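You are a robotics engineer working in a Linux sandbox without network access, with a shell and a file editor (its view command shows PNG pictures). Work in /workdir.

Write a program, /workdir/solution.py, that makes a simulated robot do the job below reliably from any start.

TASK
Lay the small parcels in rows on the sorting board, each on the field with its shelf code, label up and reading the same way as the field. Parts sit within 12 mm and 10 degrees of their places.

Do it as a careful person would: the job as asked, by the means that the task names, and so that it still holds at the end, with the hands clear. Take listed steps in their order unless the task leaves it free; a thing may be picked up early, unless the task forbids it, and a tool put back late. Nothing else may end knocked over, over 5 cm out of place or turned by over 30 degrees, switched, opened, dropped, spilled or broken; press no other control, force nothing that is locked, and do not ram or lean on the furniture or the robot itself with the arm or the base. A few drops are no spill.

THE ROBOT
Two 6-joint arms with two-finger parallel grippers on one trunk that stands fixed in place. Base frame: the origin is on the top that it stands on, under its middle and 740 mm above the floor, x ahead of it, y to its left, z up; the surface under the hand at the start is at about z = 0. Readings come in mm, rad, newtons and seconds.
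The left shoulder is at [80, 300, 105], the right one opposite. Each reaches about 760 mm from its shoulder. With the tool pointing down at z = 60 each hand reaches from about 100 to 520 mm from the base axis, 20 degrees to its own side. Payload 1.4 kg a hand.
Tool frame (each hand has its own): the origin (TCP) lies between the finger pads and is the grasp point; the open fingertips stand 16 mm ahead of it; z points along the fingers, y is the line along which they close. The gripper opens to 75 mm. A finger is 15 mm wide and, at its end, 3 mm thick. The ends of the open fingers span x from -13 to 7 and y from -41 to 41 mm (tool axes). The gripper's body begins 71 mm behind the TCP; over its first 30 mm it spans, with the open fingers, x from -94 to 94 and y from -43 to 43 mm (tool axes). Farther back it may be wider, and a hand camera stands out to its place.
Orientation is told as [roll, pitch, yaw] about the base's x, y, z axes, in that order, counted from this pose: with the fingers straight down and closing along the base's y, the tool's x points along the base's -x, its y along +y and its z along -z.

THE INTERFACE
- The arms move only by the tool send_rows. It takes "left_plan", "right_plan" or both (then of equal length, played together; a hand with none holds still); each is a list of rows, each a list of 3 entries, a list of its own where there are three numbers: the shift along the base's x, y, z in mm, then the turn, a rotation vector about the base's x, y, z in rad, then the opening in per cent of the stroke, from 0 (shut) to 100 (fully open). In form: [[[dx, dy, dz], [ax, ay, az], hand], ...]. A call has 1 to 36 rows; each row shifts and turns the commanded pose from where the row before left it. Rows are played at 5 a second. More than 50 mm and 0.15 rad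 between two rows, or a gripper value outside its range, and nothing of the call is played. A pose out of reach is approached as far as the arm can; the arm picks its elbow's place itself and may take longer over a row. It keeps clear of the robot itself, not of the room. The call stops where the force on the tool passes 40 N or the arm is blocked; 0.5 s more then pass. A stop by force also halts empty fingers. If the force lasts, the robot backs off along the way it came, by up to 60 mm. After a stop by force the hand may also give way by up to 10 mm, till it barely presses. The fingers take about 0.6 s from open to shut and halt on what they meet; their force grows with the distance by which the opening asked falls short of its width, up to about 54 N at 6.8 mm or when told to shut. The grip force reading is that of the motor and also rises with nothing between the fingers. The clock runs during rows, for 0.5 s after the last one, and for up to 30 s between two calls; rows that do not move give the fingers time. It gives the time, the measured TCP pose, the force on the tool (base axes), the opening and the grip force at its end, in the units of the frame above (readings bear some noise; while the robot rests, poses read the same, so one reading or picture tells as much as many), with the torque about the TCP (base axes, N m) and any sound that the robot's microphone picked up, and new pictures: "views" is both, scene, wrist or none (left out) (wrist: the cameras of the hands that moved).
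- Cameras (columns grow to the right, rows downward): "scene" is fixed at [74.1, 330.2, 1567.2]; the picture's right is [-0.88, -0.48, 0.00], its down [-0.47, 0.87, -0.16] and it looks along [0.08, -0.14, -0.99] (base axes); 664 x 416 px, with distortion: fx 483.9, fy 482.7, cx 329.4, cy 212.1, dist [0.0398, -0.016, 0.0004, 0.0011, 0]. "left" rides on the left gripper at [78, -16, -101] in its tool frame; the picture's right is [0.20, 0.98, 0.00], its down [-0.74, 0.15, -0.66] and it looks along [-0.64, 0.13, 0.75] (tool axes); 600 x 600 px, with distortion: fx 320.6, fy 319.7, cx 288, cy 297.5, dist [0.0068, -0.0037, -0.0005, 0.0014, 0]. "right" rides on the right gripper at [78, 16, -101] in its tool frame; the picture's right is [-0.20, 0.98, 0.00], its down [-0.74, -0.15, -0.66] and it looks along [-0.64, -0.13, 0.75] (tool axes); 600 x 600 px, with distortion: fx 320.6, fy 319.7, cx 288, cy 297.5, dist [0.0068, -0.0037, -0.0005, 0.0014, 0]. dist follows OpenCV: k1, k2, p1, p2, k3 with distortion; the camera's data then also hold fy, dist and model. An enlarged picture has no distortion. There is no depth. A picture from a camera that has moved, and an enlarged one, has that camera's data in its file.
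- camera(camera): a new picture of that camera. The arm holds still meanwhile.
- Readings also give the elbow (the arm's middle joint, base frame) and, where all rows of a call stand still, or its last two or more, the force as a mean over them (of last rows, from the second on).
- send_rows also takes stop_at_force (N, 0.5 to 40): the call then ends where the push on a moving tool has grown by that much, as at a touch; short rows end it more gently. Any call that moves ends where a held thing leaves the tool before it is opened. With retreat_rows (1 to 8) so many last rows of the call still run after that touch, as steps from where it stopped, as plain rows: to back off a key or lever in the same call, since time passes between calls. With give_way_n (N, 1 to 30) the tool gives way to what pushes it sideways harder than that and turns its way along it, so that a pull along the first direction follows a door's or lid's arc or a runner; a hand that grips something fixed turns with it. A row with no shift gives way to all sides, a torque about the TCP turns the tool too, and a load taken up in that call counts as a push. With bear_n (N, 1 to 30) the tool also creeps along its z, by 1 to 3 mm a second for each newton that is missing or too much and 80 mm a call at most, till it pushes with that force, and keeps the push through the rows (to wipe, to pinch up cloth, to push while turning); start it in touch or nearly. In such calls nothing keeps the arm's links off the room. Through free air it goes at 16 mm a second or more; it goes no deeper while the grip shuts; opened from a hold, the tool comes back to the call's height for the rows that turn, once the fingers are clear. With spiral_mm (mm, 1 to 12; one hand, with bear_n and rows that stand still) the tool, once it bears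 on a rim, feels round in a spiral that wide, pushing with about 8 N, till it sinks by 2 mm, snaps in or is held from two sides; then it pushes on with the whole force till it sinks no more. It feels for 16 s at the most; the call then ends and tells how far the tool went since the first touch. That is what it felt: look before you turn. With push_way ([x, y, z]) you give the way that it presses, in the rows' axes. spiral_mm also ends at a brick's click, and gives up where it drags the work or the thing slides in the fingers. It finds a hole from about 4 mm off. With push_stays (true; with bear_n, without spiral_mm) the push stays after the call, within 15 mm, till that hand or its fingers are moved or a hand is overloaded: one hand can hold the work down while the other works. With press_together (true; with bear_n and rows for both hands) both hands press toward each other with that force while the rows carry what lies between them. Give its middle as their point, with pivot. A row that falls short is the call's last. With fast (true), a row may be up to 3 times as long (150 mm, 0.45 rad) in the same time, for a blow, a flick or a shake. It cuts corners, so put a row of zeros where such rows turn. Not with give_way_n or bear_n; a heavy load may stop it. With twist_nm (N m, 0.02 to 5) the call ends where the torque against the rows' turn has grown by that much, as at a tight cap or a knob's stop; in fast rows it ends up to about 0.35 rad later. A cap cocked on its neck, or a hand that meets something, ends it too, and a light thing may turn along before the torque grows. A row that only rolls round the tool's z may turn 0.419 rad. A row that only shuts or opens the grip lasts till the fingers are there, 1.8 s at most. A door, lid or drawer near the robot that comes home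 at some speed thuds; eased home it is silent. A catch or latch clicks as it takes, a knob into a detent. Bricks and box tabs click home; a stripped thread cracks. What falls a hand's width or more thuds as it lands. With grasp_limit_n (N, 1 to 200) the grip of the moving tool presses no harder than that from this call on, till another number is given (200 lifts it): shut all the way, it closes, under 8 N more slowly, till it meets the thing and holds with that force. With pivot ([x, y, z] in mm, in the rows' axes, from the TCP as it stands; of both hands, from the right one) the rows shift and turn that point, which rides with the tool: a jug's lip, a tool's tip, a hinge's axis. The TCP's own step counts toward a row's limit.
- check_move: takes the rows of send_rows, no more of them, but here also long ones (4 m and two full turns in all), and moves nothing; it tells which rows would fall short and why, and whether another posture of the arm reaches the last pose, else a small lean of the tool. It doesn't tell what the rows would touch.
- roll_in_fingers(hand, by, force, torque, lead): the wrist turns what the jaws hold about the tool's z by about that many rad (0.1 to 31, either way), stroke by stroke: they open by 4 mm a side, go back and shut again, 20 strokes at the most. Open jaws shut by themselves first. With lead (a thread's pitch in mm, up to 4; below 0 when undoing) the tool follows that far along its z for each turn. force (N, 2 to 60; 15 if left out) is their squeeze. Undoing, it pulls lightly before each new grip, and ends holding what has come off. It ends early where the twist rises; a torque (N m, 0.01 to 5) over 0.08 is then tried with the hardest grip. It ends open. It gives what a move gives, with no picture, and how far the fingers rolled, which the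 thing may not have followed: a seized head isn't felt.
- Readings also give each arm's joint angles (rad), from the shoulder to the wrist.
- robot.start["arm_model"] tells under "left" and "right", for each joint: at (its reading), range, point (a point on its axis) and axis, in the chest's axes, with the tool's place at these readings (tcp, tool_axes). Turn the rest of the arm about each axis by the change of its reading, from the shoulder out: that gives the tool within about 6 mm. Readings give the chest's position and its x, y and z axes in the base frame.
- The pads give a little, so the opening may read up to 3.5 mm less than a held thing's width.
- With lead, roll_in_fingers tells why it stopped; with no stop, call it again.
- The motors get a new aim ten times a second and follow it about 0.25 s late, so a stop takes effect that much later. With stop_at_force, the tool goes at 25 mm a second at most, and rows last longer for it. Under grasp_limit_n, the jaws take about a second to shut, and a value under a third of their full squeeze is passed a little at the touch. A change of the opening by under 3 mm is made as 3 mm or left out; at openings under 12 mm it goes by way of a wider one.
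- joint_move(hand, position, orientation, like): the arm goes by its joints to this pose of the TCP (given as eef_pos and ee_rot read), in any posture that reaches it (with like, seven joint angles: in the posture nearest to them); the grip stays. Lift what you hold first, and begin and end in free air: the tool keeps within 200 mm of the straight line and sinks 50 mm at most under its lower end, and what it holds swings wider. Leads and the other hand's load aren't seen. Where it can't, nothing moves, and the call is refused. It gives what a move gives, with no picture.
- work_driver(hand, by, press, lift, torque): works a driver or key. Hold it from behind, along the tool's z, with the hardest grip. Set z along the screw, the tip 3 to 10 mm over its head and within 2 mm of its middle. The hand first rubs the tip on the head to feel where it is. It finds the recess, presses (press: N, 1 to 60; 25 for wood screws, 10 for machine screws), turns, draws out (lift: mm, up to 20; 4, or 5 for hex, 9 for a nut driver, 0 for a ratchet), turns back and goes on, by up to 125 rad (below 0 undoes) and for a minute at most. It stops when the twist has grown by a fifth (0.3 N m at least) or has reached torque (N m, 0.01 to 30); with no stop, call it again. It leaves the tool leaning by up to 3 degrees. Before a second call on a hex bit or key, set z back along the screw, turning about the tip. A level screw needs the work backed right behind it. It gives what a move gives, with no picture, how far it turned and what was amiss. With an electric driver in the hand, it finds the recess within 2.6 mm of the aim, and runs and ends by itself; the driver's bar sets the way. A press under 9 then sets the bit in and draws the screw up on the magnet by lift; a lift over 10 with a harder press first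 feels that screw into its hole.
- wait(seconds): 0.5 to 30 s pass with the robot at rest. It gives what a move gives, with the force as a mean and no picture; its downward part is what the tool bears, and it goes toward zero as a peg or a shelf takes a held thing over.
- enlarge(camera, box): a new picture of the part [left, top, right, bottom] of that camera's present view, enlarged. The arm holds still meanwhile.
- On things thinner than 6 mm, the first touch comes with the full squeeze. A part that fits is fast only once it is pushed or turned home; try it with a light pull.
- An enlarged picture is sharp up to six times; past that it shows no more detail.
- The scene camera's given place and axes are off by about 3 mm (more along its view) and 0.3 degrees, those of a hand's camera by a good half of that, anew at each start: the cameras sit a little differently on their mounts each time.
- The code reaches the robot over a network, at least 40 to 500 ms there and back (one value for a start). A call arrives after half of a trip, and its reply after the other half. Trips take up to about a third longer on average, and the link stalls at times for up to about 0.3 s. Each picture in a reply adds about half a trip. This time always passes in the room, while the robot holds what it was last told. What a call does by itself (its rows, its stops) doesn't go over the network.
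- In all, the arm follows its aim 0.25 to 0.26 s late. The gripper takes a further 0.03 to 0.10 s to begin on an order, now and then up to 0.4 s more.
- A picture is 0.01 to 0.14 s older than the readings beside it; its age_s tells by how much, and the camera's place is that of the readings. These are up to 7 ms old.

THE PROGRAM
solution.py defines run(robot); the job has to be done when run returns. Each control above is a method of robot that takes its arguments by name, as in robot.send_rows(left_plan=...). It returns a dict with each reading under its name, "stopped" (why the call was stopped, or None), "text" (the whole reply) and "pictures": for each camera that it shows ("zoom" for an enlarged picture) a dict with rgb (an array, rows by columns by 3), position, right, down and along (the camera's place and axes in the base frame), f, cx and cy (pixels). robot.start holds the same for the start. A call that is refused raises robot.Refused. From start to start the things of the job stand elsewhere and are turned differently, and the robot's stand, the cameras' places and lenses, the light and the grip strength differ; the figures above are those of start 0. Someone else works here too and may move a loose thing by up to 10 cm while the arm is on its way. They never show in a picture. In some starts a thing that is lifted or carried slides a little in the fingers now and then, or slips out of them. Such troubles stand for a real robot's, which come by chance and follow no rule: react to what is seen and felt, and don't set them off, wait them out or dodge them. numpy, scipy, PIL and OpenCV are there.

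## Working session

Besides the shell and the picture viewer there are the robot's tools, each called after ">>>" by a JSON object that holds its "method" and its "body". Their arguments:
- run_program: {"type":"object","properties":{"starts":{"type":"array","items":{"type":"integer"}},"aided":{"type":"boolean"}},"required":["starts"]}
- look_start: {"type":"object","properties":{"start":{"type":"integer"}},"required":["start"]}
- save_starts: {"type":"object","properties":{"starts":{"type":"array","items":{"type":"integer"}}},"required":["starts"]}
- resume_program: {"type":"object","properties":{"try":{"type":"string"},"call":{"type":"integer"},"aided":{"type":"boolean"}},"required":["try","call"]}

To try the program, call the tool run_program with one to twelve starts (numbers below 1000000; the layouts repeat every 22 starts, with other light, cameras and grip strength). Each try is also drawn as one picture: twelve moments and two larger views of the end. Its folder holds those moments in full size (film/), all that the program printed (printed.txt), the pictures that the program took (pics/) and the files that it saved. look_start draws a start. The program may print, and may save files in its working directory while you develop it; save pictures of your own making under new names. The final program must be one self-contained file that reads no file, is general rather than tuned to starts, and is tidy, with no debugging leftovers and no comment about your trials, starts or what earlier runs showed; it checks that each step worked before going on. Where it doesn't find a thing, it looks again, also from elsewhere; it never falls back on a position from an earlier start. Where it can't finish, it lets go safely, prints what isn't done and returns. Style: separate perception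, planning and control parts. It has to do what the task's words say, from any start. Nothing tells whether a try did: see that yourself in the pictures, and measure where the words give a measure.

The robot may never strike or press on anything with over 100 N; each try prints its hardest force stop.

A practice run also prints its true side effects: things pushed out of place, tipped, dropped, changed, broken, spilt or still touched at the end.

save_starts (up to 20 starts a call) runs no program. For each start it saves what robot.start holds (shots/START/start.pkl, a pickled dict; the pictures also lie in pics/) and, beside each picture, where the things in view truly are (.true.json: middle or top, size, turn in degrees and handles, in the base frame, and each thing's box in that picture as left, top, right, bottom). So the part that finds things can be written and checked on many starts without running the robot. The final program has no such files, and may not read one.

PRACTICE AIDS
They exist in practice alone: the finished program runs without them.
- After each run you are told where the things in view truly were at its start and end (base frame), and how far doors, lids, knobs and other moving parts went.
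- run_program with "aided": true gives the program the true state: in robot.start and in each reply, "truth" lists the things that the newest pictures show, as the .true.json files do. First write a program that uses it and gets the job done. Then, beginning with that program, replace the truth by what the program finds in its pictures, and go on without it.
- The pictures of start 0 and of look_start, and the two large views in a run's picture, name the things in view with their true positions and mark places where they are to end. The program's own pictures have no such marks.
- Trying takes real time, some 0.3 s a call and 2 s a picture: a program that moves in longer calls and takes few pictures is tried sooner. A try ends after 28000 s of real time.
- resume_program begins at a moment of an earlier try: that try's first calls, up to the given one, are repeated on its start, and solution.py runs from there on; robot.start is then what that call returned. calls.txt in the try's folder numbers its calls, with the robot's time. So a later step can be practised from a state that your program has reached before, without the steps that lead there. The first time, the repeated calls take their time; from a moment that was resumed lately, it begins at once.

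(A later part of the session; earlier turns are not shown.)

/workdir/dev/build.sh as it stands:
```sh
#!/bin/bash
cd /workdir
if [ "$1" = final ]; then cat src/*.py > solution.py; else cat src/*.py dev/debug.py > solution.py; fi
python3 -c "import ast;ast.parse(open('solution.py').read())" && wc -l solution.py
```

```bash
cd /workdir && dev/build.sh && cat src/00*.py src/05*.py src/10*.py
```

```text
2226 solution.py
"""Sorts small parcels onto the coded fields of a board, label up and reading like the field.

Parts: geometry, perception (pictures to places), planning (places to moves), control (moves to
rows) and the job that ties them together. Lengths are in mm, angles in rad, poses 4 x 4 matrices.
The frame of anything printed has x to the reader's right, y up the page and z out of the print.
"""
import itertools
from dataclasses import dataclass, field, replace
from functools import cached_property

import cv2
import numpy as np
from scipy.optimize import linear_sum_assignment, minimize
from scipy.spatial.transform import Rotation

# ======================================================================================
# Geometry
# ======================================================================================

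SIDES = ("left", "right")
DOWN = np.diag([-1.0, 1.0, -1.0, 1.0])


def shift(x=0.0, y=0.0, z=0.0):
    pose = np.eye(4)
    pose[:3, 3] = x, y, z
    return pose


def turn(axis, angle):
    """The pose, or the poses, turned about an axis."""
    i, j = {"x": (1, 2), "y": (2, 0), "z": (0, 1)}[axis]
    pose = np.zeros(np.shape(angle) + (4, 4)) + np.eye(4)
    pose[..., i, i] = pose[..., j, j] = np.cos(angle)
    pose[..., j, i] = np.sin(angle)
    pose[..., i, j] = -pose[..., j, i]
    return pose


def level(x, y, z, yaw):
    return shift(x, y, z) @ turn("z", yaw)


def inverse(pose):
    out = np.eye(4)
    out[:3, :3] = pose[:3, :3].T
    out[:3, 3] = -pose[:3, :3].T @ pose[:3, 3]
    return out


def apply(pose, points):
    return np.asarray(points) @ pose[:3, :3].T + pose[:3, 3]


def apply_each(poses, points):
    return points @ poses[:, :3, :3].transpose(0, 2, 1) + poses[:, None, :3, 3]


def from_step(step):
    """Pose of a six-vector: a shift followed by a rotation vector."""
    pose = shift(*step[:3])
    pose[:3, :3] = Rotation.from_rotvec(step[3:]).as_matrix()
    return pose


def to_step(pose):
    return np.r_[pose[:3, 3], Rotation.from_matrix(pose[:3, :3]).as_rotvec()]


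def difference(start, goal):
    """Shift and rotation vector, both in base axes, that lead from one pose to another."""
    rotation = Rotation.from_matrix(goal[:3, :3] @ start[:3, :3].T).as_rotvec()
    return np.r_[goal[:3, 3] - start[:3, 3], rotation]


def moved(pose, step):
    out = pose.copy()
    out[:3, 3] += step[:3]
    out[:3, :3] = Rotation.from_rotvec(step[3:]).as_matrix() @ pose[:3, :3]
    return out


def gap(a, b):
    """Distance and angle between two poses."""
    step = difference(a, b)
    return np.linalg.norm(step[:3]), np.linalg.norm(step[3:])


def yaw_of(pose):
    return np.arctan2(pose[1, 0] - pose[0, 1], pose[0, 0] + pose[1, 1])


def tilt_of(pose):
    return np.arccos(np.clip(pose[2, 2], -1, 1))


def wrap(angle, period=2 * np.pi):
    return (angle + period / 2) % period - period / 2


CORNERS = np.array(list(itertools.product((-0.5, 0.5), (-0.5, 0.5), (-1.0, 0.0))))
EDGES = [(a, b) for a, b in itertools.combinations(range(8), 2) if a ^ b in (1, 2, 4)]


@dataclass(eq=False)
class Box:
    """A cuboid, given by the pose of the middle of its top and its size along that pose's axes."""
    pose: np.ndarray
    size: np.ndarray

    def corners(self, margin=0.0):
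        return apply(self.pose @ shift(z=margin), CORNERS * (self.size + 2 * margin))

    def distance(self, points):
        """Signed distance of points from the surface."""
        local = apply(inverse(self.pose), points)
        local[..., 2] += self.size[2] / 2
        excess = np.abs(local) - self.size / 2
        return np.linalg.norm(np.maximum(excess, 0), axis=-1) + np.minimum(excess.max(-1), 0)


# ======================================================================================
# Geometry: the robot
# ======================================================================================

UPPER_ARM, FOREARM, WRIST_LINK, SHOULDER_OFFSET, ELBOW_BEND = 264.1, 252.2, 73.9, 20.0, 0.2399
WRIST_TO_TOOL = shift(44.0, 0.0, 166.4)
MOUNTS = {"left": np.array([60.0, 300.0, 105.0]), "right": np.array([60.0, -300.0, 105.0])}
MIRROR = {"left": 1.0, "right": -1.0}
# Joints: swing, shoulder, elbow, wrist pitch, wrist lean and tool roll.
# Near full stretch the arm tracks badly, so plans keep the elbow bent, and rows keep it a little bent.
JOINT_LOW = np.array([-2.58, -1.53, ELBOW_BEND + 0.45, -1.535, -1.535, -2.059])
JOINT_HIGH = np.array([2.58, 2.05, 3.05, 1.535, 1.535, 2.059])
LEAST_FOLD = 0.33
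STROKE, TIP = 75.0, 16.0
# A finger's sections: the distance from its end, its span along the tool's x and its thickness.
FINGER = np.array([(0, -13, 7, 3), (15, -25, 7, 5), (30, -37, 8, 8), (45, -49, 8, 12), (62, -62, 8, 25), (82, -78, 8, 27)], float)
TRUNK = [Box(level(0, 0, 40, 0), np.array([112.0, 112.0, 40.0])), Box(level(0, 0, 700, 0), np.array([70.0, 70.0, 700.0]))]
FOOTINGS = [Box(level(*mount[:2], height, 0), np.array([*size, height])) for mount in MOUNTS.values()
            for size, height in (((76.0, 204.0), 22.0), ((80.0, 80.0), 150.0))]
# Balls, in the left tool's frame, that the robot keeps clear of the arms' feet and of the upper arm.
HAND_BALLS = np.array([(84, -19, -119, 21), (71, -18, -107, 21)] + [(x, sign * y, z, radius) for sign in (1, -1) for x, y, z, radius in (
    (3, 40, -2, 14), (-27, 27, -32, 34), (-2, 52, -60, 21), (-50, 37, -67, 37), (-86, 68, -64, 11))], float)


def link_frames(side, joints):
    """Poses of shoulder, elbow, wrist, hand and tool."""
    swing, shoulder, elbow, pitch, lean, roll = joints.T
    frames = [shift(*MOUNTS[side]) @ turn("z", swing) @ shift(x=SHOULDER_OFFSET) @ turn("y", shoulder)]
    frames.append(frames[-1] @ shift(z=UPPER_ARM) @ turn("y", elbow - ELBOW_BEND))
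    frames.append(frames[-1] @ shift(z=FOREARM) @ turn("y", pitch + ELBOW_BEND))
    frames.append(frames[-1] @ shift(z=WRIST_LINK) @ turn("y", -np.pi) @ turn("x", lean) @ turn("z", roll) @ DOWN)
    return frames + [frames[-1] @ WRIST_TO_TOOL]


def forward(side, joints):
    return link_frames(side, joints)[-1]


def joints_for(side, poses, least_fold=0.0):
    """Joint angles for one or many tool poses; where the arm is too short, it is stretched out."""
    hand = poses @ inverse(WRIST_TO_TOOL) @ DOWN
    x, y, z = np.moveaxis(hand[..., :3, 3] - MOUNTS[side], -1, 0)
    swing = np.arctan2(y, x)
    cos, sin = np.cos(swing)[..., None], np.sin(swing)[..., None]
    outward, across = cos * hand[..., 0, :3] + sin * hand[..., 1, :3], cos * hand[..., 1, :3] - sin * hand[..., 0, :3]
    pitch = np.pi + np.arctan2(outward[..., 2], hand[..., 2, 2])
    r, z = np.hypot(x, y) - SHOULDER_OFFSET - WRIST_LINK * np.sin(pitch), z - WRIST_LINK * np.cos(pitch)
    fold = (r * r + z * z - UPPER_ARM ** 2 - FOREARM ** 2) / (2 * UPPER_ARM * FOREARM)
    fold = np.arccos(np.clip(fold, -1, np.cos(least_fold)))
    shoulder = np.arctan2(r, z) - np.arctan2(FOREARM * np.sin(fold), UPPER_ARM + FOREARM * np.cos(fold))
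    elbow = fold + ELBOW_BEND
    return np.stack([swing, shoulder, elbow, pitch - shoulder - elbow, -np.arcsin(np.clip(across[..., 2], -1, 1)),
                     np.arctan2(across[..., 0], across[..., 1])], -1)


def limit_room(joints):
    return np.minimum(joints - JOINT_LOW, JOINT_HIGH - joints).min(-1)


def joint_room(side, joints):
    """How far each posture is from the joints' limits and from where the robot holds the arm off itself."""
    room, close = limit_room(joints), (joints[:, 2] > 1.95) | (joints[:, 0] * MIRROR[side] < -1.1)
    if close.any():
        shoulder, elbow, *_, tool = link_frames(side, joints[close])
        pole = np.linalg.norm(apply_each(elbow, np.linspace(0, (0, 0, FOREARM), 8))[..., :2], axis=-1).min(1) - 44
        balls = apply_each(tool, HAND_BALLS[:, :3] * (1, MIRROR[side], 1))
        feet = np.min([Box(level(*mount[:2], 52, 0), np.array([28.0, 166.0, 200.0])).distance(balls) for mount in MOUNTS.values()], 0)
        balls = (balls - shoulder[:, None, :3, 3]) @ shoulder[:, :3, :3]
        balls[..., 2] -= np.clip(balls[..., 2], 0, UPPER_ARM)
        clear = (np.minimum(feet - 20, np.linalg.norm(balls, axis=-1) - 41) - HAND_BALLS[:, 3]).min(1)
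        room[close] = np.minimum(room[close], (np.minimum(clear, pole) - 4) / 150)
    return room


def attainable(side, pose):
    """The pose, or one near it that the joints allow."""
    joints = joints_for(side, pose, LEAST_FOLD)
    return forward(side, np.clip(joints, JOINT_LOW * (1, 1, 0, 1, 1, 1), JOINT_HIGH))


def finger_points(opening):
    """Points on each finger, in the tool's frame."""
    finger = np.array([(x, opening / 2 + y, TIP - back) for back, low, high, thickness in FINGER
                       for x in np.linspace(low, high, 2 + int((high - low) // 22)) for y in (0.0, thickness)])
    return finger, finger * (1, -1, 1)


def hand_points(side, opening):
    """Points on fingers, body and camera, in the tool's frame."""
    body = list(itertools.product(np.linspace(-94, 6, 5), np.linspace(-43, 43, 4), (-71, -110, -160)))
    camera = np.array(list(itertools.product((-20, 20), repeat=3))) + (78, -16 * MIRROR[side], -104)
    return np.vstack([*finger_points(opening), body, camera, [(45, -10 * MIRROR[side], -100)]])


def arm_boxes(side, joints):
    """Boxes that enclose an arm."""
    shoulder, elbow, wrist, _, tool = link_frames(side, joints)
    links = ((shoulder, UPPER_ARM), (elbow, FOREARM), (wrist, WRIST_LINK))
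    return [Box(frame @ shift(z=length + 42), np.array([100.0, 96.0, length + 84])) for frame, length in links] + [
        Box(tool @ shift(z=TIP), np.array([200.0, 130.0, 200.0]))]


class Calibration:
    """Learns from located pictures where an arm's tool truly is for a pose that its motors read."""

    # Likely sizes of the errors: the base's pose, each joint's zero, three sags and the tool's place.
    SPREAD = np.array([6.0, 6.0, 3.0, 0.006, 0.006, 0.008] + [0.035] * 6 + [0.02] * 3 + [1.5] * 3)
    NOISE = np.array([1.2, 1.2, 1.2, 0.007, 0.007, 0.007])

    def __init__(self, side):
        self.side, self.samples = side, []
        self.errors, self.rest = np.zeros(len(self.SPREAD)), np.zeros(6)

    @staticmethod
    def _offsets(joints, errors):
        """What the joints are off by: a fixed part, and the sag under the weight that each one bears."""
        levers = np.sin(np.cumsum(joints[..., 1:4], -1) - (0, ELBOW_BEND, 0)) * (0.9, 0.85, 0.5)
        offsets = np.broadcast_to(errors[6:12], joints.shape).copy()
        offsets[..., 1:4] += errors[12:15] * np.cumsum(levers[..., ::-1], -1)[..., ::-1]
        return offsets

    def _model(self, joints, errors):
        return from_step(errors[:6]) @ forward(self.side, joints + self._offsets(joints, errors)) @ shift(*errors[15:])

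    def learn(self, read, true):
        joints = joints_for(self.side, read)
        self.samples = self.samples[-19:] + [(joints, true)]

        def misses(errors):
            return np.concatenate([difference(self._model(q, errors), pose) / self.NOISE for q, pose in self.samples])

        miss = misses(self.errors)
        slopes = np.transpose([(miss - misses(self.errors + 0.1 * step)) / 0.1 for step in np.diag(self.SPREAD)])
        scaled, trust = np.zeros(len(self.SPREAD)), np.ones(len(miss))
        for _ in range(4):
            weighted = slopes.T * trust
            scaled = np.linalg.solve(weighted @ slopes + np.eye(len(scaled)), weighted @ miss - self.errors / self.SPREAD)
            trust = 1 / (1 + ((miss - slopes @ scaled) / 3) ** 2)
        self.errors = self.errors + scaled * self.SPREAD
        self.rest = difference(self._model(joints, self.errors), true)

    def true(self, read):
        if not self.samples:
            return read
        nearness = np.exp(-np.sum(np.square(np.divide(gap(read, self.samples[-1][1]), (200.0, 0.8)))))
        return moved(self._model(joints_for(self.side, read), self.errors), nearness * self.rest)

    def joints(self, poses):
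        """About what the joints must read for one or many true poses."""
        joints = joints_for(self.side, inverse(from_step(self.errors[:6])) @ poses @ shift(*-self.errors[15:]))
        return joints - self._offsets(joints, self.errors)

    def read(self, true):
        """The pose to ask of the motors for a true pose."""
        read = forward(self.side, self.joints(true))
        return moved(read, difference(self.true(read), true))
# ======================================================================================
# Perception: views and planar alignment
# ======================================================================================

def blur(image, sigma):
    return cv2.GaussianBlur(image.astype(np.float32), (0, 0), sigma)


def masked_blur(image, weight, sigma):
    weight = weight.astype(np.float32)
    if image.ndim == 3:
        return blur(image * weight[..., None], sigma) / (blur(weight, sigma)[..., None] + 1e-6)
    return blur(image * weight, sigma) / (blur(weight, sigma) + 1e-6)


def disc(radius):
    size = 2 * int(round(radius)) + 1
    return cv2.getStructuringElement(cv2.MORPH_ELLIPSE, (size, size))


def morph(mask, operation, radius):
    return cv2.morphologyEx(mask.astype(np.uint8), operation, disc(radius)) > 0


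def log_colour(rgb):
    return np.log(rgb.astype(np.float32) + 6.0)


def fill_hull(image, pixels, value):
    hull = cv2.convexHull(np.clip(pixels, -2e4, 2e4).astype(np.float32))
    cv2.fillConvexPoly(image, np.round(hull).astype(np.int32), value)


@dataclass(eq=False)
class Sheet:
    """A pixel grid laid on a plane, centred on the origin of the plane's frame."""
    pose: np.ndarray
    shape: tuple
    pitch: float

    @classmethod
    def covering(cls, pose, width, height, pitch):
        return cls(pose, (int(round(height / pitch)), int(round(width / pitch))), pitch)

    def local(self, pixels=None):
        if pixels is None:
            pixels = np.stack(np.meshgrid(np.arange(self.shape[1]), np.arange(self.shape[0])), -1)
        pixels = np.asarray(pixels, np.float32)
        x = (pixels[..., 0] - (self.shape[1] - 1) / 2) * self.pitch
        y = ((self.shape[0] - 1) / 2 - pixels[..., 1]) * self.pitch
        return np.stack([x, y, np.zeros_like(x)], -1)

    def points(self, pixels=None):
        return apply(self.pose, self.local(pixels))

    def pixels(self, points):
        local = apply(inverse(self.pose), points) / self.pitch
        return np.stack([local[..., 0] + (self.shape[1] - 1) / 2,
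                         (self.shape[0] - 1) / 2 - local[..., 1]], -1)

    def sample(self, image, points):
        where = self.pixels(points).astype(np.float32)
        return cv2.remap(image, where[..., 0], where[..., 1], cv2.INTER_LINEAR)

    def frame_of(self, rectangle):
        """Pose and size of an OpenCV rotated rectangle, with y along its longer side."""
        centre, size, angle = rectangle
        yaw = -np.radians(angle) + (np.pi / 2 if size[0] > size[1] else 0.0)
        return self.pose @ level(*self.local(centre), yaw), np.sort(size) * self.pitch


class View:
    """A picture without lens distortion, with its camera's pose and a mask of the usable pixels."""

    def __init__(self, rgb, pose, matrix, usable=None):
        self.rgb, self.pose, self.matrix = rgb, pose, matrix
        self.usable = np.ones(rgb.shape[:2], np.uint8) if usable is None else usable

    @classmethod
    def of(cls, picture):
        left, _, right = np.linalg.svd(np.array([picture["right"], picture["down"], picture["along"]]).T)
        pose = shift(*picture["position"])
        pose[:3, :3] = left @ right
        matrix = np.array([[picture["f"], 0, picture["cx"]],
                           [0, picture.get("fy", picture["f"]), picture["cy"]], [0, 0, 1]], float)
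        rgb = np.ascontiguousarray(picture["rgb"])
        usable = np.zeros(rgb.shape[:2], np.uint8)
        usable[2:-2, 2:-2] = 1
        if picture.get("dist") is not None:
            lens = np.array(picture["dist"], float)
            rgb, usable = cv2.undistort(rgb, matrix, lens), cv2.undistort(usable, matrix, lens)
        return cls(rgb, pose, matrix, usable)

    @classmethod
    def from_hand(cls, picture, read, tool, opening):
        """A hand camera's view, moved with the tool from its read pose to a better one, less the gripper."""
        view = cls.of(picture)
        view.pose = tool @ inverse(read) @ view.pose
        view.usable[int(view.project(apply(tool, (10, 0, -66)))[1]):] = 0
        for finger in finger_points(opening):
            fill_hull(view.usable, view.project(apply(tool, finger)), 0)
        view.usable = cv2.erode(view.usable, disc(6))
        return view

    @property
    def eye(self):
        return self.pose[:3, 3]

    @cached_property
    def shade(self):
        return log_colour(blur(self.rgb[..., :2].mean(-1), 0.8))

    def project(self, points):
        rays = apply(inverse(self.pose), points) @ self.matrix.T
        return rays[..., :2] / np.maximum(rays[..., 2:], 1.0)

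    def on_plane(self, pixels, height):
        """The points at that height which show at these pixels."""
        pixels = np.asarray(pixels, float)
        rays = np.concatenate([pixels, np.ones_like(pixels[..., :1])], -1)
        rays = rays @ np.linalg.inv(self.matrix).T @ self.pose[:3, :3].T
        return self.eye + rays * (height - self.eye[2]) / np.minimum(rays[..., 2:], -1e-3)

    def sample(self, points, image=None, usable=None):
        where = np.clip(self.project(points), -10, 2e4).astype(np.float32)
        image = self.rgb if image is None else image
        usable = self.usable if usable is None else usable
        return (cv2.remap(image, where[..., 0], where[..., 1], cv2.INTER_LINEAR, borderMode=cv2.BORDER_REPLICATE),
                cv2.remap(usable, where[..., 0], where[..., 1], cv2.INTER_NEAREST) > 0)

    def coarseness(self, pose, points):
        """Most mm a pixel with which points of a frame's plane, given in that frame, are seen."""
        eye = apply(inverse(pose), self.eye)
        depth = apply(inverse(self.pose) @ pose, points)[..., 2]
        slant = np.linalg.norm(points - eye, axis=-1) / max(eye[2], 1e-3)
        return np.where(depth > 0, depth * slant / self.matrix[0, 0], np.inf)

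    def without(self, boxes, margin):
        """The usable mask, less what these boxes cover."""
        usable = self.usable.copy()
        for box in boxes:
            corners = box.corners(margin)
            depth = apply(inverse(self.pose), corners)[:, 2] - 20
            cuts = [(corners[b] * depth[a] - corners[a] * depth[b]) / (depth[a] - depth[b])
                    for a, b in EDGES if depth[a] * depth[b] < 0]
            if depth.max() > 0:
                fill_hull(usable, self.project(np.vstack([corners[depth > 0], *cuts])), 0)
        return usable


def overhead_view(overview, tiles, sheet):
    """Joins enlarged tiles of one camera to a single view straight down whose pixels are the sheet's."""
    points = sheet.points().astype(np.float32)
    coarse, seen = overview.sample(points)
    rgb, sharp = coarse.copy(), np.zeros(sheet.shape, np.uint8)
    for tile in tiles:
        height, width = tile.rgb.shape[:2]
        outline = sheet.pixels(tile.on_plane([[0, 0], [width, 0], [0, height], [width, height]], 0.0))
        low = np.maximum(outline.min(0), 0).astype(int)
        high = np.minimum(outline.max(0), sheet.shape[::-1]).astype(int)
        if np.any(high - low < 8):
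            continue
        window = np.s_[low[1]:high[1], low[0]:high[0]]
        fine, inside = tile.sample(points[window])
        both = inside & seen[window]
        if both.any():
            gain = coarse[window][both].mean(0) / np.maximum(fine[both].mean(0), 1.0)
            rgb[window][inside] = np.clip(fine[inside] * gain, 0, 255)
            sharp[window][inside] = 1
    pose = sheet.pose @ turn("x", np.pi)
    pose[:3, 3] = overview.eye
    focal, (cx, cy) = overview.eye[2] / sheet.pitch, sheet.pixels(overview.eye)
    return View(rgb, pose, np.array([[focal, 0, cx], [0, focal, cy], [0, 0, 1]]), sharp)


def tile_boxes(view, points, pitch):
    """Boxes to enlarge so that the points are seen at about this many mm a pixel."""
    height, width = view.rgb.shape[:2]
    pixels = view.project(points)
    pixels = pixels[np.all((pixels >= 0) & (pixels < (width, height)), 1)]
    size = np.array([width, height]) / np.clip(view.eye[2] / view.matrix[0, 0] / pitch, 1.0, 6.0)
    boxes = []

    def spans(values, length):
        count = int(np.ptp(values) // (length - 6)) + 1
        edges = np.linspace(values.min(), values.max(), count + 1)
        return zip(edges[:-1], edges[1:])

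    for top, bottom in spans(pixels[:, 1], size[1]) if len(pixels) else ():
        band = pixels[(pixels[:, 1] >= top - 3) & (pixels[:, 1] <= bottom + 3), 0]
        for left, right in spans(band, size[0]) if len(band) else ():
            corner = np.clip((np.array([left + right, top + bottom]) - size) / 2, 0, (width, height) - size)
            boxes.append([float(v) for v in (*corner, *(corner + size))])
    return boxes


def contrast(image, mask, sigma):
    """Detail of about the given scale, freed from shading and exposure."""
    detail = masked_blur(image, mask, sigma) - masked_blur(image, mask, 3.5 * sigma)
    return detail / np.sqrt(masked_blur(detail * detail, mask, 5 * sigma) + 0.02 ** 2) * mask


@dataclass(eq=False)
class Fit:
    """Where a pattern was found, how much of it agreed, the area in view and the doubt left in the pose."""
    pose: np.ndarray
    agreement: float = 0.0
    area: float = 0.0
    doubt: np.ndarray = None


@dataclass(eq=False)
class Pattern:
    """Log brightness of a nearly flat surface on a grid centred on its own frame."""
    shade: np.ndarray
    mask: np.ndarray
    pitch: float
    relief: object = 0.0

    @cached_property
    def points(self):
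        points = Sheet(None, self.shade.shape, self.pitch).local()
        points[..., 2] = self.relief
        return points

    @property
    def area(self):
        return self.mask.sum() * self.pitch ** 2

    def search(self, view, usable, pose, reach):
        """The pose, shifted in its plane by up to the reach, at which the view is most like the pattern."""
        margin = int(reach / self.pitch)
        sheet = Sheet(pose, tuple(n + 2 * margin for n in self.shade.shape), self.pitch)
        seen, mask = view.sample(sheet.points(), view.shade, usable)
        mask &= view.coarseness(pose, sheet.local()) < 3 * self.pitch
        likeness = cv2.matchTemplate(contrast(seen, mask, 3), contrast(self.shade, self.mask, 3), cv2.TM_CCORR)
        row, column = np.unravel_index(likeness.argmax(), likeness.shape)
        return pose @ shift((column - margin) * self.pitch, (margin - row) * self.pitch) if likeness.any() else pose

    def fit(self, view, usable, pose, spread, scales):
        """Moves the pose, whose six parts are known to the given spread, until the view shows the pattern there."""
        prior, stiffness = pose, np.diag(1.0 / np.square(spread))
        sharp = self.mask & (view.coarseness(pose, self.points) < 2.2 * self.pitch)
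        for sigma in scales:
            for _ in range(6):
                seen, mask = view.sample(apply(pose, self.points), view.shade, usable)
                mask &= sharp
                if mask.sum() < 400:
                    return Fit(prior)
                information, pull, agreement = self._equations(
                    contrast(self.shade, mask, sigma), contrast(seen, mask, sigma), mask, sigma,
                    apply(inverse(pose), view.eye))
                step = np.linalg.solve(information + stiffness, pull + stiffness @ to_step(inverse(pose) @ prior))
                pose = pose @ from_step(step)
                if np.abs(step * [1, 1, 1, 100, 100, 100]).max() < 0.06 * sigma * self.pitch:
                    break
        doubt = np.sqrt(np.diag(np.linalg.inv(information + stiffness)))
        return Fit(pose, agreement, mask.sum() * self.pitch ** 2, doubt)

    def _equations(self, model, seen, mask, sigma, eye):
        window = 4 * sigma
        energy = blur(model * model + seen * seen, window) / 2 + 0.02
        likeness = blur(model * seen, window) / energy
        inner = morph(mask, cv2.MORPH_ERODE, max(1.0, sigma))
        strength = (model * model)[inner]
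        agreement = float((strength * np.clip(likeness[inner], 0, 1)).sum() / (strength.sum() + 1e-6))
        rows, columns = np.gradient((model + seen) / 2, self.pitch)
        weight = (np.clip(likeness + 0.15, 0, 1) ** 3 * inner)[::2, ::2]
        used = weight > 0.01
        gx, gy, error, points = (a[::2, ::2][used] for a in (columns, -rows, model - seen, self.points))
        gz = (gx * (points[:, 0] - eye[0]) + gy * (points[:, 1] - eye[1])) / eye[2]
        slope = np.stack([gx, gy, gz], 1)
        jacobian = np.hstack([slope, np.cross(points, slope)])
        weighted = jacobian * (weight[used] / (2.0 * sigma * sigma))[:, None]
        return weighted.T @ jacobian, weighted.T @ error, agreement
```

```bash
cd /workdir && cat src/20*.py src/25*.py src/30*.py
```

```text
# ======================================================================================
# Perception: cloth and board
# ======================================================================================

TABLE_FRAME = level(260.0, 0.0, 0.0, np.pi / 2)
SURVEY_SHEET = Sheet.covering(TABLE_FRAME, 1860, 720, 0.75)
MAP_SHEET = Sheet.covering(TABLE_FRAME, 1860, 720, 1.5)
WORK_AREA = Sheet.covering(TABLE_FRAME, 1800, 560, 5.0).points().reshape(-1, 3)
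BOARD_TOP = 5.0
RAIL_SIZE = (14.0, 22.0)


def cloth_mask(colour, seen, pitch):
    """Where the cloth's green checks lie. The palest things in view tell the picture's colour cast."""
    paleness = colour.min(-1)
    colour = colour - np.median(colour[seen & (paleness >= np.percentile(paleness[seen], 88))], 0)
    green = blur(colour[..., 1] - np.maximum(colour[..., 0], colour[..., 2] - 0.1), 2.0 / pitch)
    return morph(green > 0.45 * np.percentile(green[seen], 88), cv2.MORPH_OPEN, 5 / pitch)


def repeat_pattern(colour, weight):
    """Continues a cloth's repeating pattern over the whole image from the pixels with weight."""
    green = (colour[..., 1] - colour[..., 0])[::2, ::2]
    green = (green - masked_blur(green, weight[::2, ::2], 20)) * weight[::2, ::2]
    spectrum = np.abs(np.fft.fft2(green, (1024, 2048)))
    waves = np.stack(np.meshgrid(np.fft.fftfreq(1024), np.fft.fftfreq(2048), indexing="ij"), -1)
    spectrum[np.linalg.norm(waves, axis=-1) < 0.015] = 0
    grid = np.stack(np.meshgrid(*map(np.arange, colour.shape[:2]), indexing="ij"), -1) / 2.0
    u, v = (grid / grid.max((0, 1)) * 2 - 1).transpose(2, 0, 1)
    terms = np.stack([np.ones_like(u), u, v, u * u, u * v, v * v], -1).astype(np.float32)
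    bins, cell = 48, 0
    for _ in range(2):
        wave = waves[np.unravel_index(spectrum.argmax(), spectrum.shape)]
        spectrum[np.abs(waves @ wave) > 0.5 * np.linalg.norm(waves, axis=-1) * np.linalg.norm(wave)] = 0
        phase = 2 * np.pi * grid @ wave
        for _ in range(3):
            beat = green * np.exp(-1j * phase[::2, ::2])
            beat = (blur(beat.real, 22) + 1j * blur(beat.imag, 22))[::5, ::5].ravel()
            trust = np.abs(beat) ** 3
            mean = np.angle((beat * trust).sum())
            rest = np.angle(beat * np.exp(-1j * mean))
            design = terms[::10, ::10].reshape(-1, 6) * trust[:, None]
            phase = phase + mean + terms @ np.linalg.lstsq(design, rest * trust, rcond=None)[0]
        cell = cell * bins + np.floor(phase / (2 * np.pi) * bins).astype(int) % bins
    trust = weight.astype(np.float32)
    for _ in range(4):
        total = np.bincount(cell.ravel(), trust.ravel(), bins * bins) + 1e-6
        tile = np.stack([np.bincount(cell.ravel(), (colour[..., c] * trust).ravel(), bins * bins) / total
                         for c in range(3)], -1)
        model = tile[cell].astype(np.float32)
        trust = weight / (1 + (np.linalg.norm(hue(colour) - hue(model), axis=-1) / 0.08) ** 4)
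    return model


def hue(colour):
    """Two colour axes that shade doesn't change: greenness, and blueness apart from it."""
    green = colour[..., 1] - colour[..., 0]
    return np.stack([green, 2.0 * (colour[..., 2] - colour[..., 0] - 0.7 * green)], -1)


@dataclass(eq=False)
class Board:
    plate: Box
    rail: Box
    fields: dict

    def floor_at(self, pose):
        """The height of what a thing at this pose lies on."""
        return BOARD_TOP if self.plate.distance(np.r_[pose[:2, 3], BOARD_TOP]) < 0.5 else 0.0


def find_fields(view):
    """Poses and sizes of the outlined, empty fields."""
    sheet = Sheet(shift(z=BOARD_TOP) @ SURVEY_SHEET.pose, SURVEY_SHEET.shape, SURVEY_SHEET.pitch)
    rgb, seen = view.sample(sheet.points().astype(np.float32))
    colour = log_colour(blur(rgb, 0.6))
    line = cv2.morphologyEx(colour[..., 0], cv2.MORPH_BLACKHAT, disc(4)) > 0.11
    pale = ~morph(line, cv2.MORPH_DILATE, 1) & seen
    found = []
    for contour in cv2.findContours(pale.astype(np.uint8), cv2.RETR_LIST, cv2.CHAIN_APPROX_SIMPLE)[0]:
        rectangle = cv2.minAreaRect(contour)
        pose, size = sheet.frame_of(rectangle)
        if 55 < size[0] < 100 and 100 < size[1] < 150 and cv2.contourArea(contour) > 0.94 * np.prod(rectangle[1]):
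            found.append((pose, size + 3.0))
    if found:
        usual = np.median([size for _, size in found], 0)
        found = [(pose, size) for pose, size in found if np.abs(size - usual).max() < 3]
    return found


def find_board(view):
    """The board with the pose of each field under its code, or None unless every field reads."""
    found = find_fields(view)
    if len(found) < 4:
        return None
    centres = np.array([pose[:3, 3] for pose, _ in found])
    size = np.median([size for _, size in found], 0)
    yaw = np.angle(sum(np.exp(2j * yaw_of(pose)) for pose, _ in found)) / 2
    best, best_score = None, 0.0
    for heading in (yaw, yaw + np.pi):
        local = apply(turn("z", -heading), centres)[:, :2]
        index = np.zeros_like(local)
        for axis in range(2):
            apart = np.abs(local[:, None, axis] - local[None, :, axis])
            near = apart[(apart > 0.9 * size[axis]) & (apart < 1.6 * size[axis])]
            if len(near):
                index[:, axis] = np.round((local[:, axis] - local[:, axis].min()) / np.median(near))
        lattice = np.linalg.lstsq(np.c_[index, np.ones(len(index))], centres, rcond=None)[0]
        heading = np.arctan2(lattice[0, 1], lattice[0, 0])
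        columns, rows = index.max(0).astype(int) + 1
        fields, score = {}, 0.0
        for row in range(rows):
            poses = [level(*(np.array([column, row, 1]) @ lattice), heading) for column in range(columns)]
            codes, merit = read_row(view, [pose @ shift(y=-size[1] / 2 - 13) for pose in poses])
            fields.update(zip(codes, poses))
            score += merit
        if len(fields) == rows * columns and score > best_score:
            span = np.linalg.norm(lattice[:2], axis=1) * (columns - 1, rows - 1) + size + (20, 35)
            middle = level(*(np.array([(columns - 1) / 2, (rows - 1) / 2, 1]) @ lattice), heading) @ shift(y=-9)
            rail = middle @ shift(y=span[1] / 2 + RAIL_SIZE[0] / 2 - 2, z=RAIL_SIZE[1] - BOARD_TOP)
            best = Board(Box(middle, np.r_[span, BOARD_TOP]), Box(rail, np.r_[span[0], RAIL_SIZE]), fields)
            best_score = score
    return best


class Ground:
    """How the bare table and the empty board look from above; the hand cameras are located on it."""

    def __init__(self, view, board, hidden):
        self.board, sheet = board, MAP_SHEET
        points = sheet.points().astype(np.float32)
        on_board = board.plate.distance(points) < 0.5
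        points[on_board, 2] = BOARD_TOP
        rgb, seen = view.sample(points, blur(view.rgb, 0.8), view.without(hidden + [board.rail], 6))
        colour = log_colour(rgb)
        cloth = morph(cloth_mask(colour, seen, sheet.pitch), cv2.MORPH_CLOSE, 14) & seen & ~on_board
        model = repeat_pattern(colour, cloth)
        green, checks = (contrast(hue(c)[..., 0], seen & ~on_board, 4) for c in (colour, model))
        alike = (blur(green * checks, 10) > 0.5) & cloth
        self.table = self._extent(morph(alike, cv2.MORPH_OPEN, 8) | on_board, hue(colour)[..., 0] - hue(model)[..., 0])
        bare = seen & ~on_board & (np.linalg.norm(hue(colour) - hue(model), axis=-1) < 0.2) & alike
        model += masked_blur(colour - model, bare, 40)
        self.colour = np.where(on_board[..., None], colour, model)
        self.height = points[..., 2].copy()
        self.known = (self.table.distance(sheet.points()) < 0.01) & (seen | ~on_board)
        self.known &= board.rail.distance(sheet.points() + (0, 0, 1)) > 3

    @staticmethod
    def _extent(mask, excess_green):
        mask = morph(mask, cv2.MORPH_DILATE, 8) & (np.abs(blur(excess_green, 1)) < 0.15) | mask
        pose, size = MAP_SHEET.frame_of(cv2.minAreaRect(np.argwhere(morph(mask, cv2.MORPH_OPEN, 6))[:, ::-1]))
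        return Box(pose, np.r_[size, 40.0])

    def pattern(self, centre, radius=220):
        """The part of the map around a point, and its pose."""
        reach = int(radius / MAP_SHEET.pitch)
        middle = np.clip(MAP_SHEET.pixels(centre)[::-1], 0, np.array(MAP_SHEET.shape) - 1).astype(int)
        rows, columns = (np.arange(max(m - reach, 0), min(m + reach, n)) for m, n in zip(middle, MAP_SHEET.shape))
        window = np.ix_(rows, columns)
        pattern = Pattern(self.colour[window][..., :2].mean(-1), self.known[window], MAP_SHEET.pitch, self.height[window])
        return pattern, MAP_SHEET.pose @ shift(*MAP_SHEET.local((columns.mean(), rows.mean())))

    def locate(self, view, usable, reach):
        """The correction to a hand camera's pose, within a reach, that makes its view agree with the map, or None."""
        ahead = view.pose[:2, 2] / max(np.linalg.norm(view.pose[:2, 2]), 0.5)
        pattern, pose = self.pattern(np.r_[view.eye[:2] + 110 * ahead, 0.0])
        for yaw in (None, 0.0, -0.08, 0.08):
            start = pose if yaw is None else pattern.search(view, usable, pose @ turn("z", yaw), reach)
            fit = pattern.fit(view, usable, start, (20, 20, 10, 0.08, 0.08, 0.08), (5, 3, 1.5))
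            distance, angle = gap(pose, fit.pose)
            if fit.doubt is None:
                break
            if fit.agreement > 0.66 and np.all(fit.doubt < (1, 1, 1.5, 0.015, 0.015, 0.01)) and distance < reach and angle < 0.1 + reach / 400:
                return pose @ inverse(fit.pose)
        return None


# ======================================================================================
# Perception: reading codes
# ======================================================================================

# Pen paths of the characters in a box 10 wide and 20 high, y downward, as written and as printed.
WRITTEN = {
    "0": [(5, 0), (1, 3), (0, 10), (1, 17), (5, 20), (9, 17), (10, 10), (9, 3), (5, 0)],
    "1": [(5, 0), (5, 20)],
    "2": [(0, 4), (2, 1), (5, 0), (8, 2), (9, 6), (5, 13), (0, 20), (10, 20)],
    "3": [(0, 2), (4, 0), (8, 2), (8, 6), (3, 9), (8, 11), (10, 15), (7, 19), (3, 20), (0, 18)],
    "4": [(10, 13), (0, 13), (7.5, 0), (7.5, 20)],
    "5": [(9, 0), (2, 0), (1, 8.5), (5, 7.5), (9, 10), (10, 15), (7, 19), (3, 20), (0, 18)],
    "6": [(8, 0), (4, 2), (1, 8), (0, 14), (2, 19), (5, 20), (9, 18), (10, 13), (6, 10), (3, 11), (1, 13)],
    "7": [(0, 0), (10, 0), (4, 20)],
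    "8": [(5, 0), (1, 2), (1, 6), (5, 9.5), (9, 13), (9, 18), (5, 20), (1, 18), (1, 13), (5, 9.5),
          (9, 6), (9, 2), (5, 0)],
    "9": [(9, 7), (5, 10), (1, 8), (0, 4), (4, 0), (8, 1), (10, 5), (8, 14), (5, 20)],
    "-": [(1, 11), (9, 11)],
}
PRINTED = {
    "0": [(3, 0), (0, 2), (0, 18), (3, 20), (7, 20), (10, 18), (10, 2), (7, 0), (3, 0)],
    "1": [(0, 3), (8, 0), (8, 20), (10, 20), (10, 0)],
    "2": [(0, 5), (0, 2), (3, 0), (7, 0), (10, 2), (10, 6), (1, 16), (0, 20), (10, 20)],
    "3": [(0, 4), (0, 2), (3, 0), (7, 0), (10, 2), (10, 6), (5, 9), (10, 12), (10, 18), (7, 20), (3, 20),
          (0, 18), (0, 15)],
    "4": [(10, 15), (0, 15), (4, 0), (8, 0), (8, 20)],
    "5": [(9, 0), (0, 0), (0, 9), (4, 7), (8, 7), (10, 9), (10, 18), (7, 20), (3, 20), (0, 18), (0, 15)],
    "6": [(10, 3), (7, 0), (3, 0), (0, 2), (0, 18), (3, 20), (7, 20), (10, 18), (10, 11), (7, 9), (0, 9.5)],
    "7": [(0, 0), (10, 0), (10, 3), (4, 13), (3, 20)],
    "8": [(3, 0), (0, 2), (0, 6), (5, 9), (10, 12), (10, 18), (7, 20), (3, 20), (0, 18), (0, 12), (5, 9),
          (10, 6), (10, 2), (7, 0), (3, 0)],
    "9": [(0, 17), (3, 20), (7, 20), (10, 18), (10, 2), (7, 0), (3, 0), (0, 2), (0, 9), (3, 11), (10, 10.5)],
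}
READ_PITCH = 0.5
DIRECTIONS = 8


def stroke_maps(ink):
    """For each direction, how much every pixel looks like part of a pen stroke running that way."""
    maps = []
    along, across = np.meshgrid(np.arange(-8, 9), np.arange(-8, 9))
    for angle in np.arange(DIRECTIONS) * np.pi / DIRECTIONS:
        u = along * np.cos(angle) + across * np.sin(angle)
        v = across * np.cos(angle) - along * np.sin(angle)
        core = np.exp(-u * u / 12.0 - v * v / 2.0)
        flank = np.exp(-u * u / 12.0 - (np.abs(v) - 4) ** 2 / 2.0)
        maps.append(cv2.filter2D(ink, -1, (core / core.sum() - flank / flank.sum()).astype(np.float32)))
    maps = np.array(maps)
    maps = np.where(maps > 0.7 * maps.max(0), maps, 0)
    return np.array([cv2.dilate(np.minimum(m / 0.45, 1.0), disc(1)) for m in maps]) - 0.5


def glyph_scores(maps, character, height):
    """The best fit of a character of this height for each place of its middle."""
    pad = int(height)
    padded = np.pad(maps, ((0, 0), (pad, pad), (pad, pad)), constant_values=-0.5)
    rows, columns = maps.shape[1:]
    best = np.full((rows, columns), -1e3, np.float32)
    widths = (0.45,) if character in "1-" else (0.36, 0.45, 0.55)
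    for width, slant in itertools.product(widths, (-0.06, 0.04, 0.14)):
        path = (np.array(WRITTEN[character], float) - (5, 10)) * (width * height / 10, height / 20)
        path[:, 0] -= slant * path[:, 1]
        total = np.zeros((rows, columns), np.float32)
        for start, end in zip(path[:-1], path[1:]):
            length = np.linalg.norm(end - start)
            count = int(np.ceil(length / 4))
            direction = int(round(np.arctan2(*(end - start)[::-1]) / np.pi * DIRECTIONS)) % DIRECTIONS
            for part in (np.arange(count) + 0.5) / count:
                x, y = np.round(start + part * (end - start)).astype(int) + pad
                total += padded[direction, y:y + rows, x:x + columns] * np.float32(length / count)
        best = np.maximum(best, total)
    return best * READ_PITCH


def code_scores(ink, codes, heights):
    """For each code, how many mm of pen stroke it explains when written across the image."""
    maps = stroke_maps(ink)
    scores = dict.fromkeys(codes, -1e3)
    for height in np.array(heights) / READ_PITCH:
        slack = np.ones((2 * int(0.08 * height) + 1, 1), np.uint8)
        glyphs = {c: cv2.dilate(glyph_scores(maps, c, height), slack) for c in set("".join(codes))}
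        for code in codes:
            total = glyphs[code[0]]
            for before, character in zip(code, code[1:]):
                room = sum(0.1 if c == "1" else 0.2 for c in (before, character)) * height
                reach = np.full_like(total, -1e3)
                for step in range(int(room), min(int(room + 0.45 * height), total.shape[1])):
                    reach[:, step:] = np.maximum(reach[:, step:], total[:, :-step])
                total = reach + glyphs[character]
            scores[code] = max(scores[code], float(total.max()))
    return scores


def ink_of(rgb, reach):
    """Darkness from 0 to 1 against the paper found within so many pixels."""
    grey = rgb.astype(np.float32).mean(-1)
    paper = blur(cv2.dilate(blur(grey, 1.5), disc(reach)), reach / 2)
    dark = 1 - grey / np.maximum(paper, 1.0)
    return np.clip(dark / max(np.percentile(dark, 98), 0.3), 0, 1).astype(np.float32)


def read_label(rgb, codes):
    """Scores of the codes for the handwriting on a label taken as upright."""
    return code_scores(ink_of(rgb, 9)[:int(0.55 * len(rgb))], codes, (14.5, 16.5, 18.5, 21.0))


def printed_digits(view, pose):
    """For each tall character printed at this place, from left to right, its likeness to the ten digits."""
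    sheet = Sheet.covering(pose, 46, 23, 0.25)
    ink = ink_of(view.sample(sheet.points())[0], 24)
    stats = cv2.connectedComponentsWithStats(morph(ink > 0.55, cv2.MORPH_ERODE, 3).astype(np.uint8))[2]
    forms = []
    for path in PRINTED.values():
        form = np.zeros((100, 50), np.uint8)
        cv2.polylines(form, [np.round(np.array(path) * (3, 4.2) + (10, 8)).astype(np.int32)], False, 1, 17)
        forms.append(blur(form, 2).ravel())
    digits = []
    for x, y, width, height, _ in sorted(stats[1:].tolist()):
        if height * sheet.pitch > 12:
            crop = ink[max(y - 3, 0):y + height + 3, max(x - 3, 0):x + width + 3]
            digits.append(np.corrcoef(cv2.resize(crop, (50, 100)).ravel(), forms)[0, 1:])
    return digits


def read_row(view, poses):
    """The codes of a row of fields, which share a shelf number, and how well they read."""
    strips = [printed_digits(view, pose) for pose in poses]
    if len({len(strip) for strip in strips}) > 1 or len(strips[0]) < 2 or len(strips) > 10:
        return [], 0.0
    strips = np.nan_to_num(np.array(strips))
    shelf = strips[:, :-1].mean(0)
    index, places = linear_sum_assignment(-strips[:, -1])
    codes = ["".join(map(str, shelf.argmax(1))) + f"-{place}" for place in places]
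    return codes, float(shelf.max(1).mean() + strips[index, -1, places].mean())


# ======================================================================================
# Perception: labels
# ======================================================================================

LABEL_SHARE = 0.8


def paperness(rgb):
    """Log brightness that is high only for white."""
    return log_colour(rgb.min(-1))


def paper_edge(view, frame, length, paper):
    """Offset, slope and clearness of the paper's edge that runs roughly along the frame's x, unless it is hidden."""
    sheet = Sheet.covering(frame @ shift(y=-3), length, 18, 0.25)
    rgb, seen = view.sample(sheet.points())
    if seen.mean() < 0.8:
        return 0.0, 0.0, np.inf
    off = cv2.GaussianBlur(log_colour(rgb), (0, 0), 3, sigmaY=1.0) - paper(sheet.points())
    white = np.exp(-(np.abs(off).max(-1) + np.ptp(off, axis=-1)) ** 2 / 0.4 ** 2)
    columns, rows = np.arange(0, sheet.shape[1], 3), np.arange(sheet.shape[0])
    slopes = np.linspace(-0.06, 0.06, 25)
    where = np.round(rows[:, None] - slopes[:, None, None] * (columns - columns.mean())).astype(int)
    profiles = white[np.clip(where, 0, rows[-1]), columns].mean(-1)
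    rises = blur(np.gradient(profiles, axis=1), 1.0) / sheet.pitch
    best = rises.max(1).argmax()
    outermost = np.argmax(profiles[best] > 0.78 * profiles[best].max())
    first = max(outermost - 6, 0)
    row = first + rises[best, first:outermost + 3].argmax()
    return sheet.local((0, row))[1] - 3, slopes[best], rises[best, row]


def paper_colour(view, pose, size):
    """A function that gives the colour which a label's blank paper has at points, shadows included."""
    def terms(points):
        x, y = np.moveaxis(np.clip(apply(inverse(pose), points)[..., :2] / size, -0.6, 0.6), -1, 0)
        return np.stack([np.ones_like(x), x, y, y * y], -1)

    points = Sheet.covering(pose, *(size - 4), 1.0).points()
    colour = log_colour(view.sample(points)[0])
    blank = cv2.morphologyEx(colour.mean(-1), cv2.MORPH_BLACKHAT, disc(6)) < 0.08
    design, colour, trust = terms(points[blank]), colour[blank], np.ones((blank.sum(), 1))
    for _ in range(4):
        weights = np.linalg.lstsq(design * trust, colour * trust, rcond=None)[0]
        trust = 1 / (1 + (np.abs(colour - design @ weights).max(1, keepdims=True) / 0.05) ** 2)
    return lambda where: terms(where) @ weights


def sharpen_label(view, pose, size):
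    """Fits a rough label rectangle to the paper's edges. Returns its pose, size and weakest edge."""
    paper = paper_colour(view, pose, size)
    for _ in range(2):
        halves, lengths = np.tile(size[::-1], 2) / 2, np.tile(size, 2) - 4
        offsets, slopes, strengths = np.transpose([
            paper_edge(view, pose @ turn("z", k * np.pi / 2) @ shift(y=halves[k]), lengths[k], paper) for k in range(4)])
        top, left, bottom, right = halves + offsets
        pose = pose @ level((right - left) / 2, (top - bottom) / 2, 0, np.average(slopes, weights=lengths ** 2))
        size = np.maximum([left + right, top + bottom], 12.0)
    return pose, size, strengths.min()


def bright_rectangles(sheet, image, seen):
    """Label-sized shapes that stand out at some threshold: how well each fills its rectangle, and that rectangle."""
    closed = cv2.morphologyEx(image * seen, cv2.MORPH_CLOSE, disc(1))
    for threshold in np.arange(*np.percentile(image[seen], (40, 99.9)), 0.035):
        bright = morph(closed > threshold, cv2.MORPH_OPEN, 1).astype(np.uint8)
        for contour in cv2.findContours(bright, cv2.RETR_CCOMP, cv2.CHAIN_APPROX_SIMPLE)[0]:
            area = cv2.contourArea(contour) * sheet.pitch ** 2
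            if 1300 < area < 6500:
                pose, size = sheet.frame_of(cv2.minAreaRect(contour))
                if 28 < size[0] < 58 and 56 < size[1] < 112 and area > 0.75 * size.prod():
                    yield area / size.prod(), pose, size


def find_labels(view, sheet, hints=()):
    """Poses and sizes of the white, printed rectangles in the sheet's plane; which end is up is open."""
    rgb, seen = view.sample(sheet.points().astype(np.float32))
    if not seen.any():
        return []
    rgb = blur(rgb, 0.6)
    paper, colour = paperness(rgb), log_colour(blur(rgb, 0.7))
    inked = (cv2.morphologyEx(paper, cv2.MORPH_BLACKHAT, disc(3 / sheet.pitch)) > 0.35).astype(np.float32)
    cool = colour[..., 2] - colour[..., 0]
    cool_paper = paper + 2.5 * np.minimum(cool, np.median(cool[seen & (paper >= np.percentile(paper[seen], 99))]) + 0.15)
    rough = [found for image in (paper, cool_paper) for found in bright_rectangles(sheet, image, seen)]
    tried, sharp, labels = [], [], []
    for pose, size in [found[1:] for found in sorted(rough, key=lambda found: -found[0])] + list(hints):
        if all(gap(pose, other)[0] + np.abs(size - extent).max() > 6 for other, extent in tried):
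            tried.append((pose, size))
            if 0.035 < sheet.sample(inked, Sheet.covering(pose, *(size - 5), 1.0).points()).mean() < 0.4:
                sharp.append(sharpen_label(view, pose, size))
    # A bar code makes as clear an edge as the paper's end, so of the clear rectangles the longest goes first.
    for pose, size, strength in sorted(sharp, key=lambda found: -min(found[2], 0.5) - found[1][1] / 280):
        if strength > 0.04 and 1.55 < size[1] / size[0] < 2.6 and all(gap(pose, other)[0] > 25 for other, _ in labels):
            labels.append((pose, size))
    return [(pose, size) for pose, size in labels if view.sample(Sheet.covering(pose, *(size + (5, 16)), 1.5).points())[1].mean() > 0.97]


def label_pattern(view, pose, size):
    return Pattern(*view.sample(Sheet.covering(pose, *(size + 4), 0.75).points(), view.shade), 0.75)


def label_scores(view, pose, size, codes):
    """Turns the label's pose upright by what reads best, and gives the scores of the codes."""
    readings = []
    for upright in (pose, pose @ turn("z", np.pi)):
        rgb, _ = view.sample(Sheet.covering(upright, *(size - 1), READ_PITCH).points())
        readings.append((upright, read_label(rgb, codes)))
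    return max(readings, key=lambda reading: max(reading[1].values()))


def print_share(view, usable, frame, size):
    """The share of a face that is dark print on white ground, or None if too little of it shows."""
    rgb, seen = view.sample(Sheet.covering(frame, *size, 0.5).points(), usable=usable)
    if seen.mean() < 0.35:
        return None
    rgb = blur(rgb, 0.8)
    white = np.ptp(log_colour(cv2.morphologyEx(rgb, cv2.MORPH_CLOSE, disc(7))), axis=-1) < 0.45
    return float((white & (cv2.morphologyEx(log_colour(rgb.mean(-1)), cv2.MORPH_BLACKHAT, disc(7)) > 0.3))[seen].mean())
```

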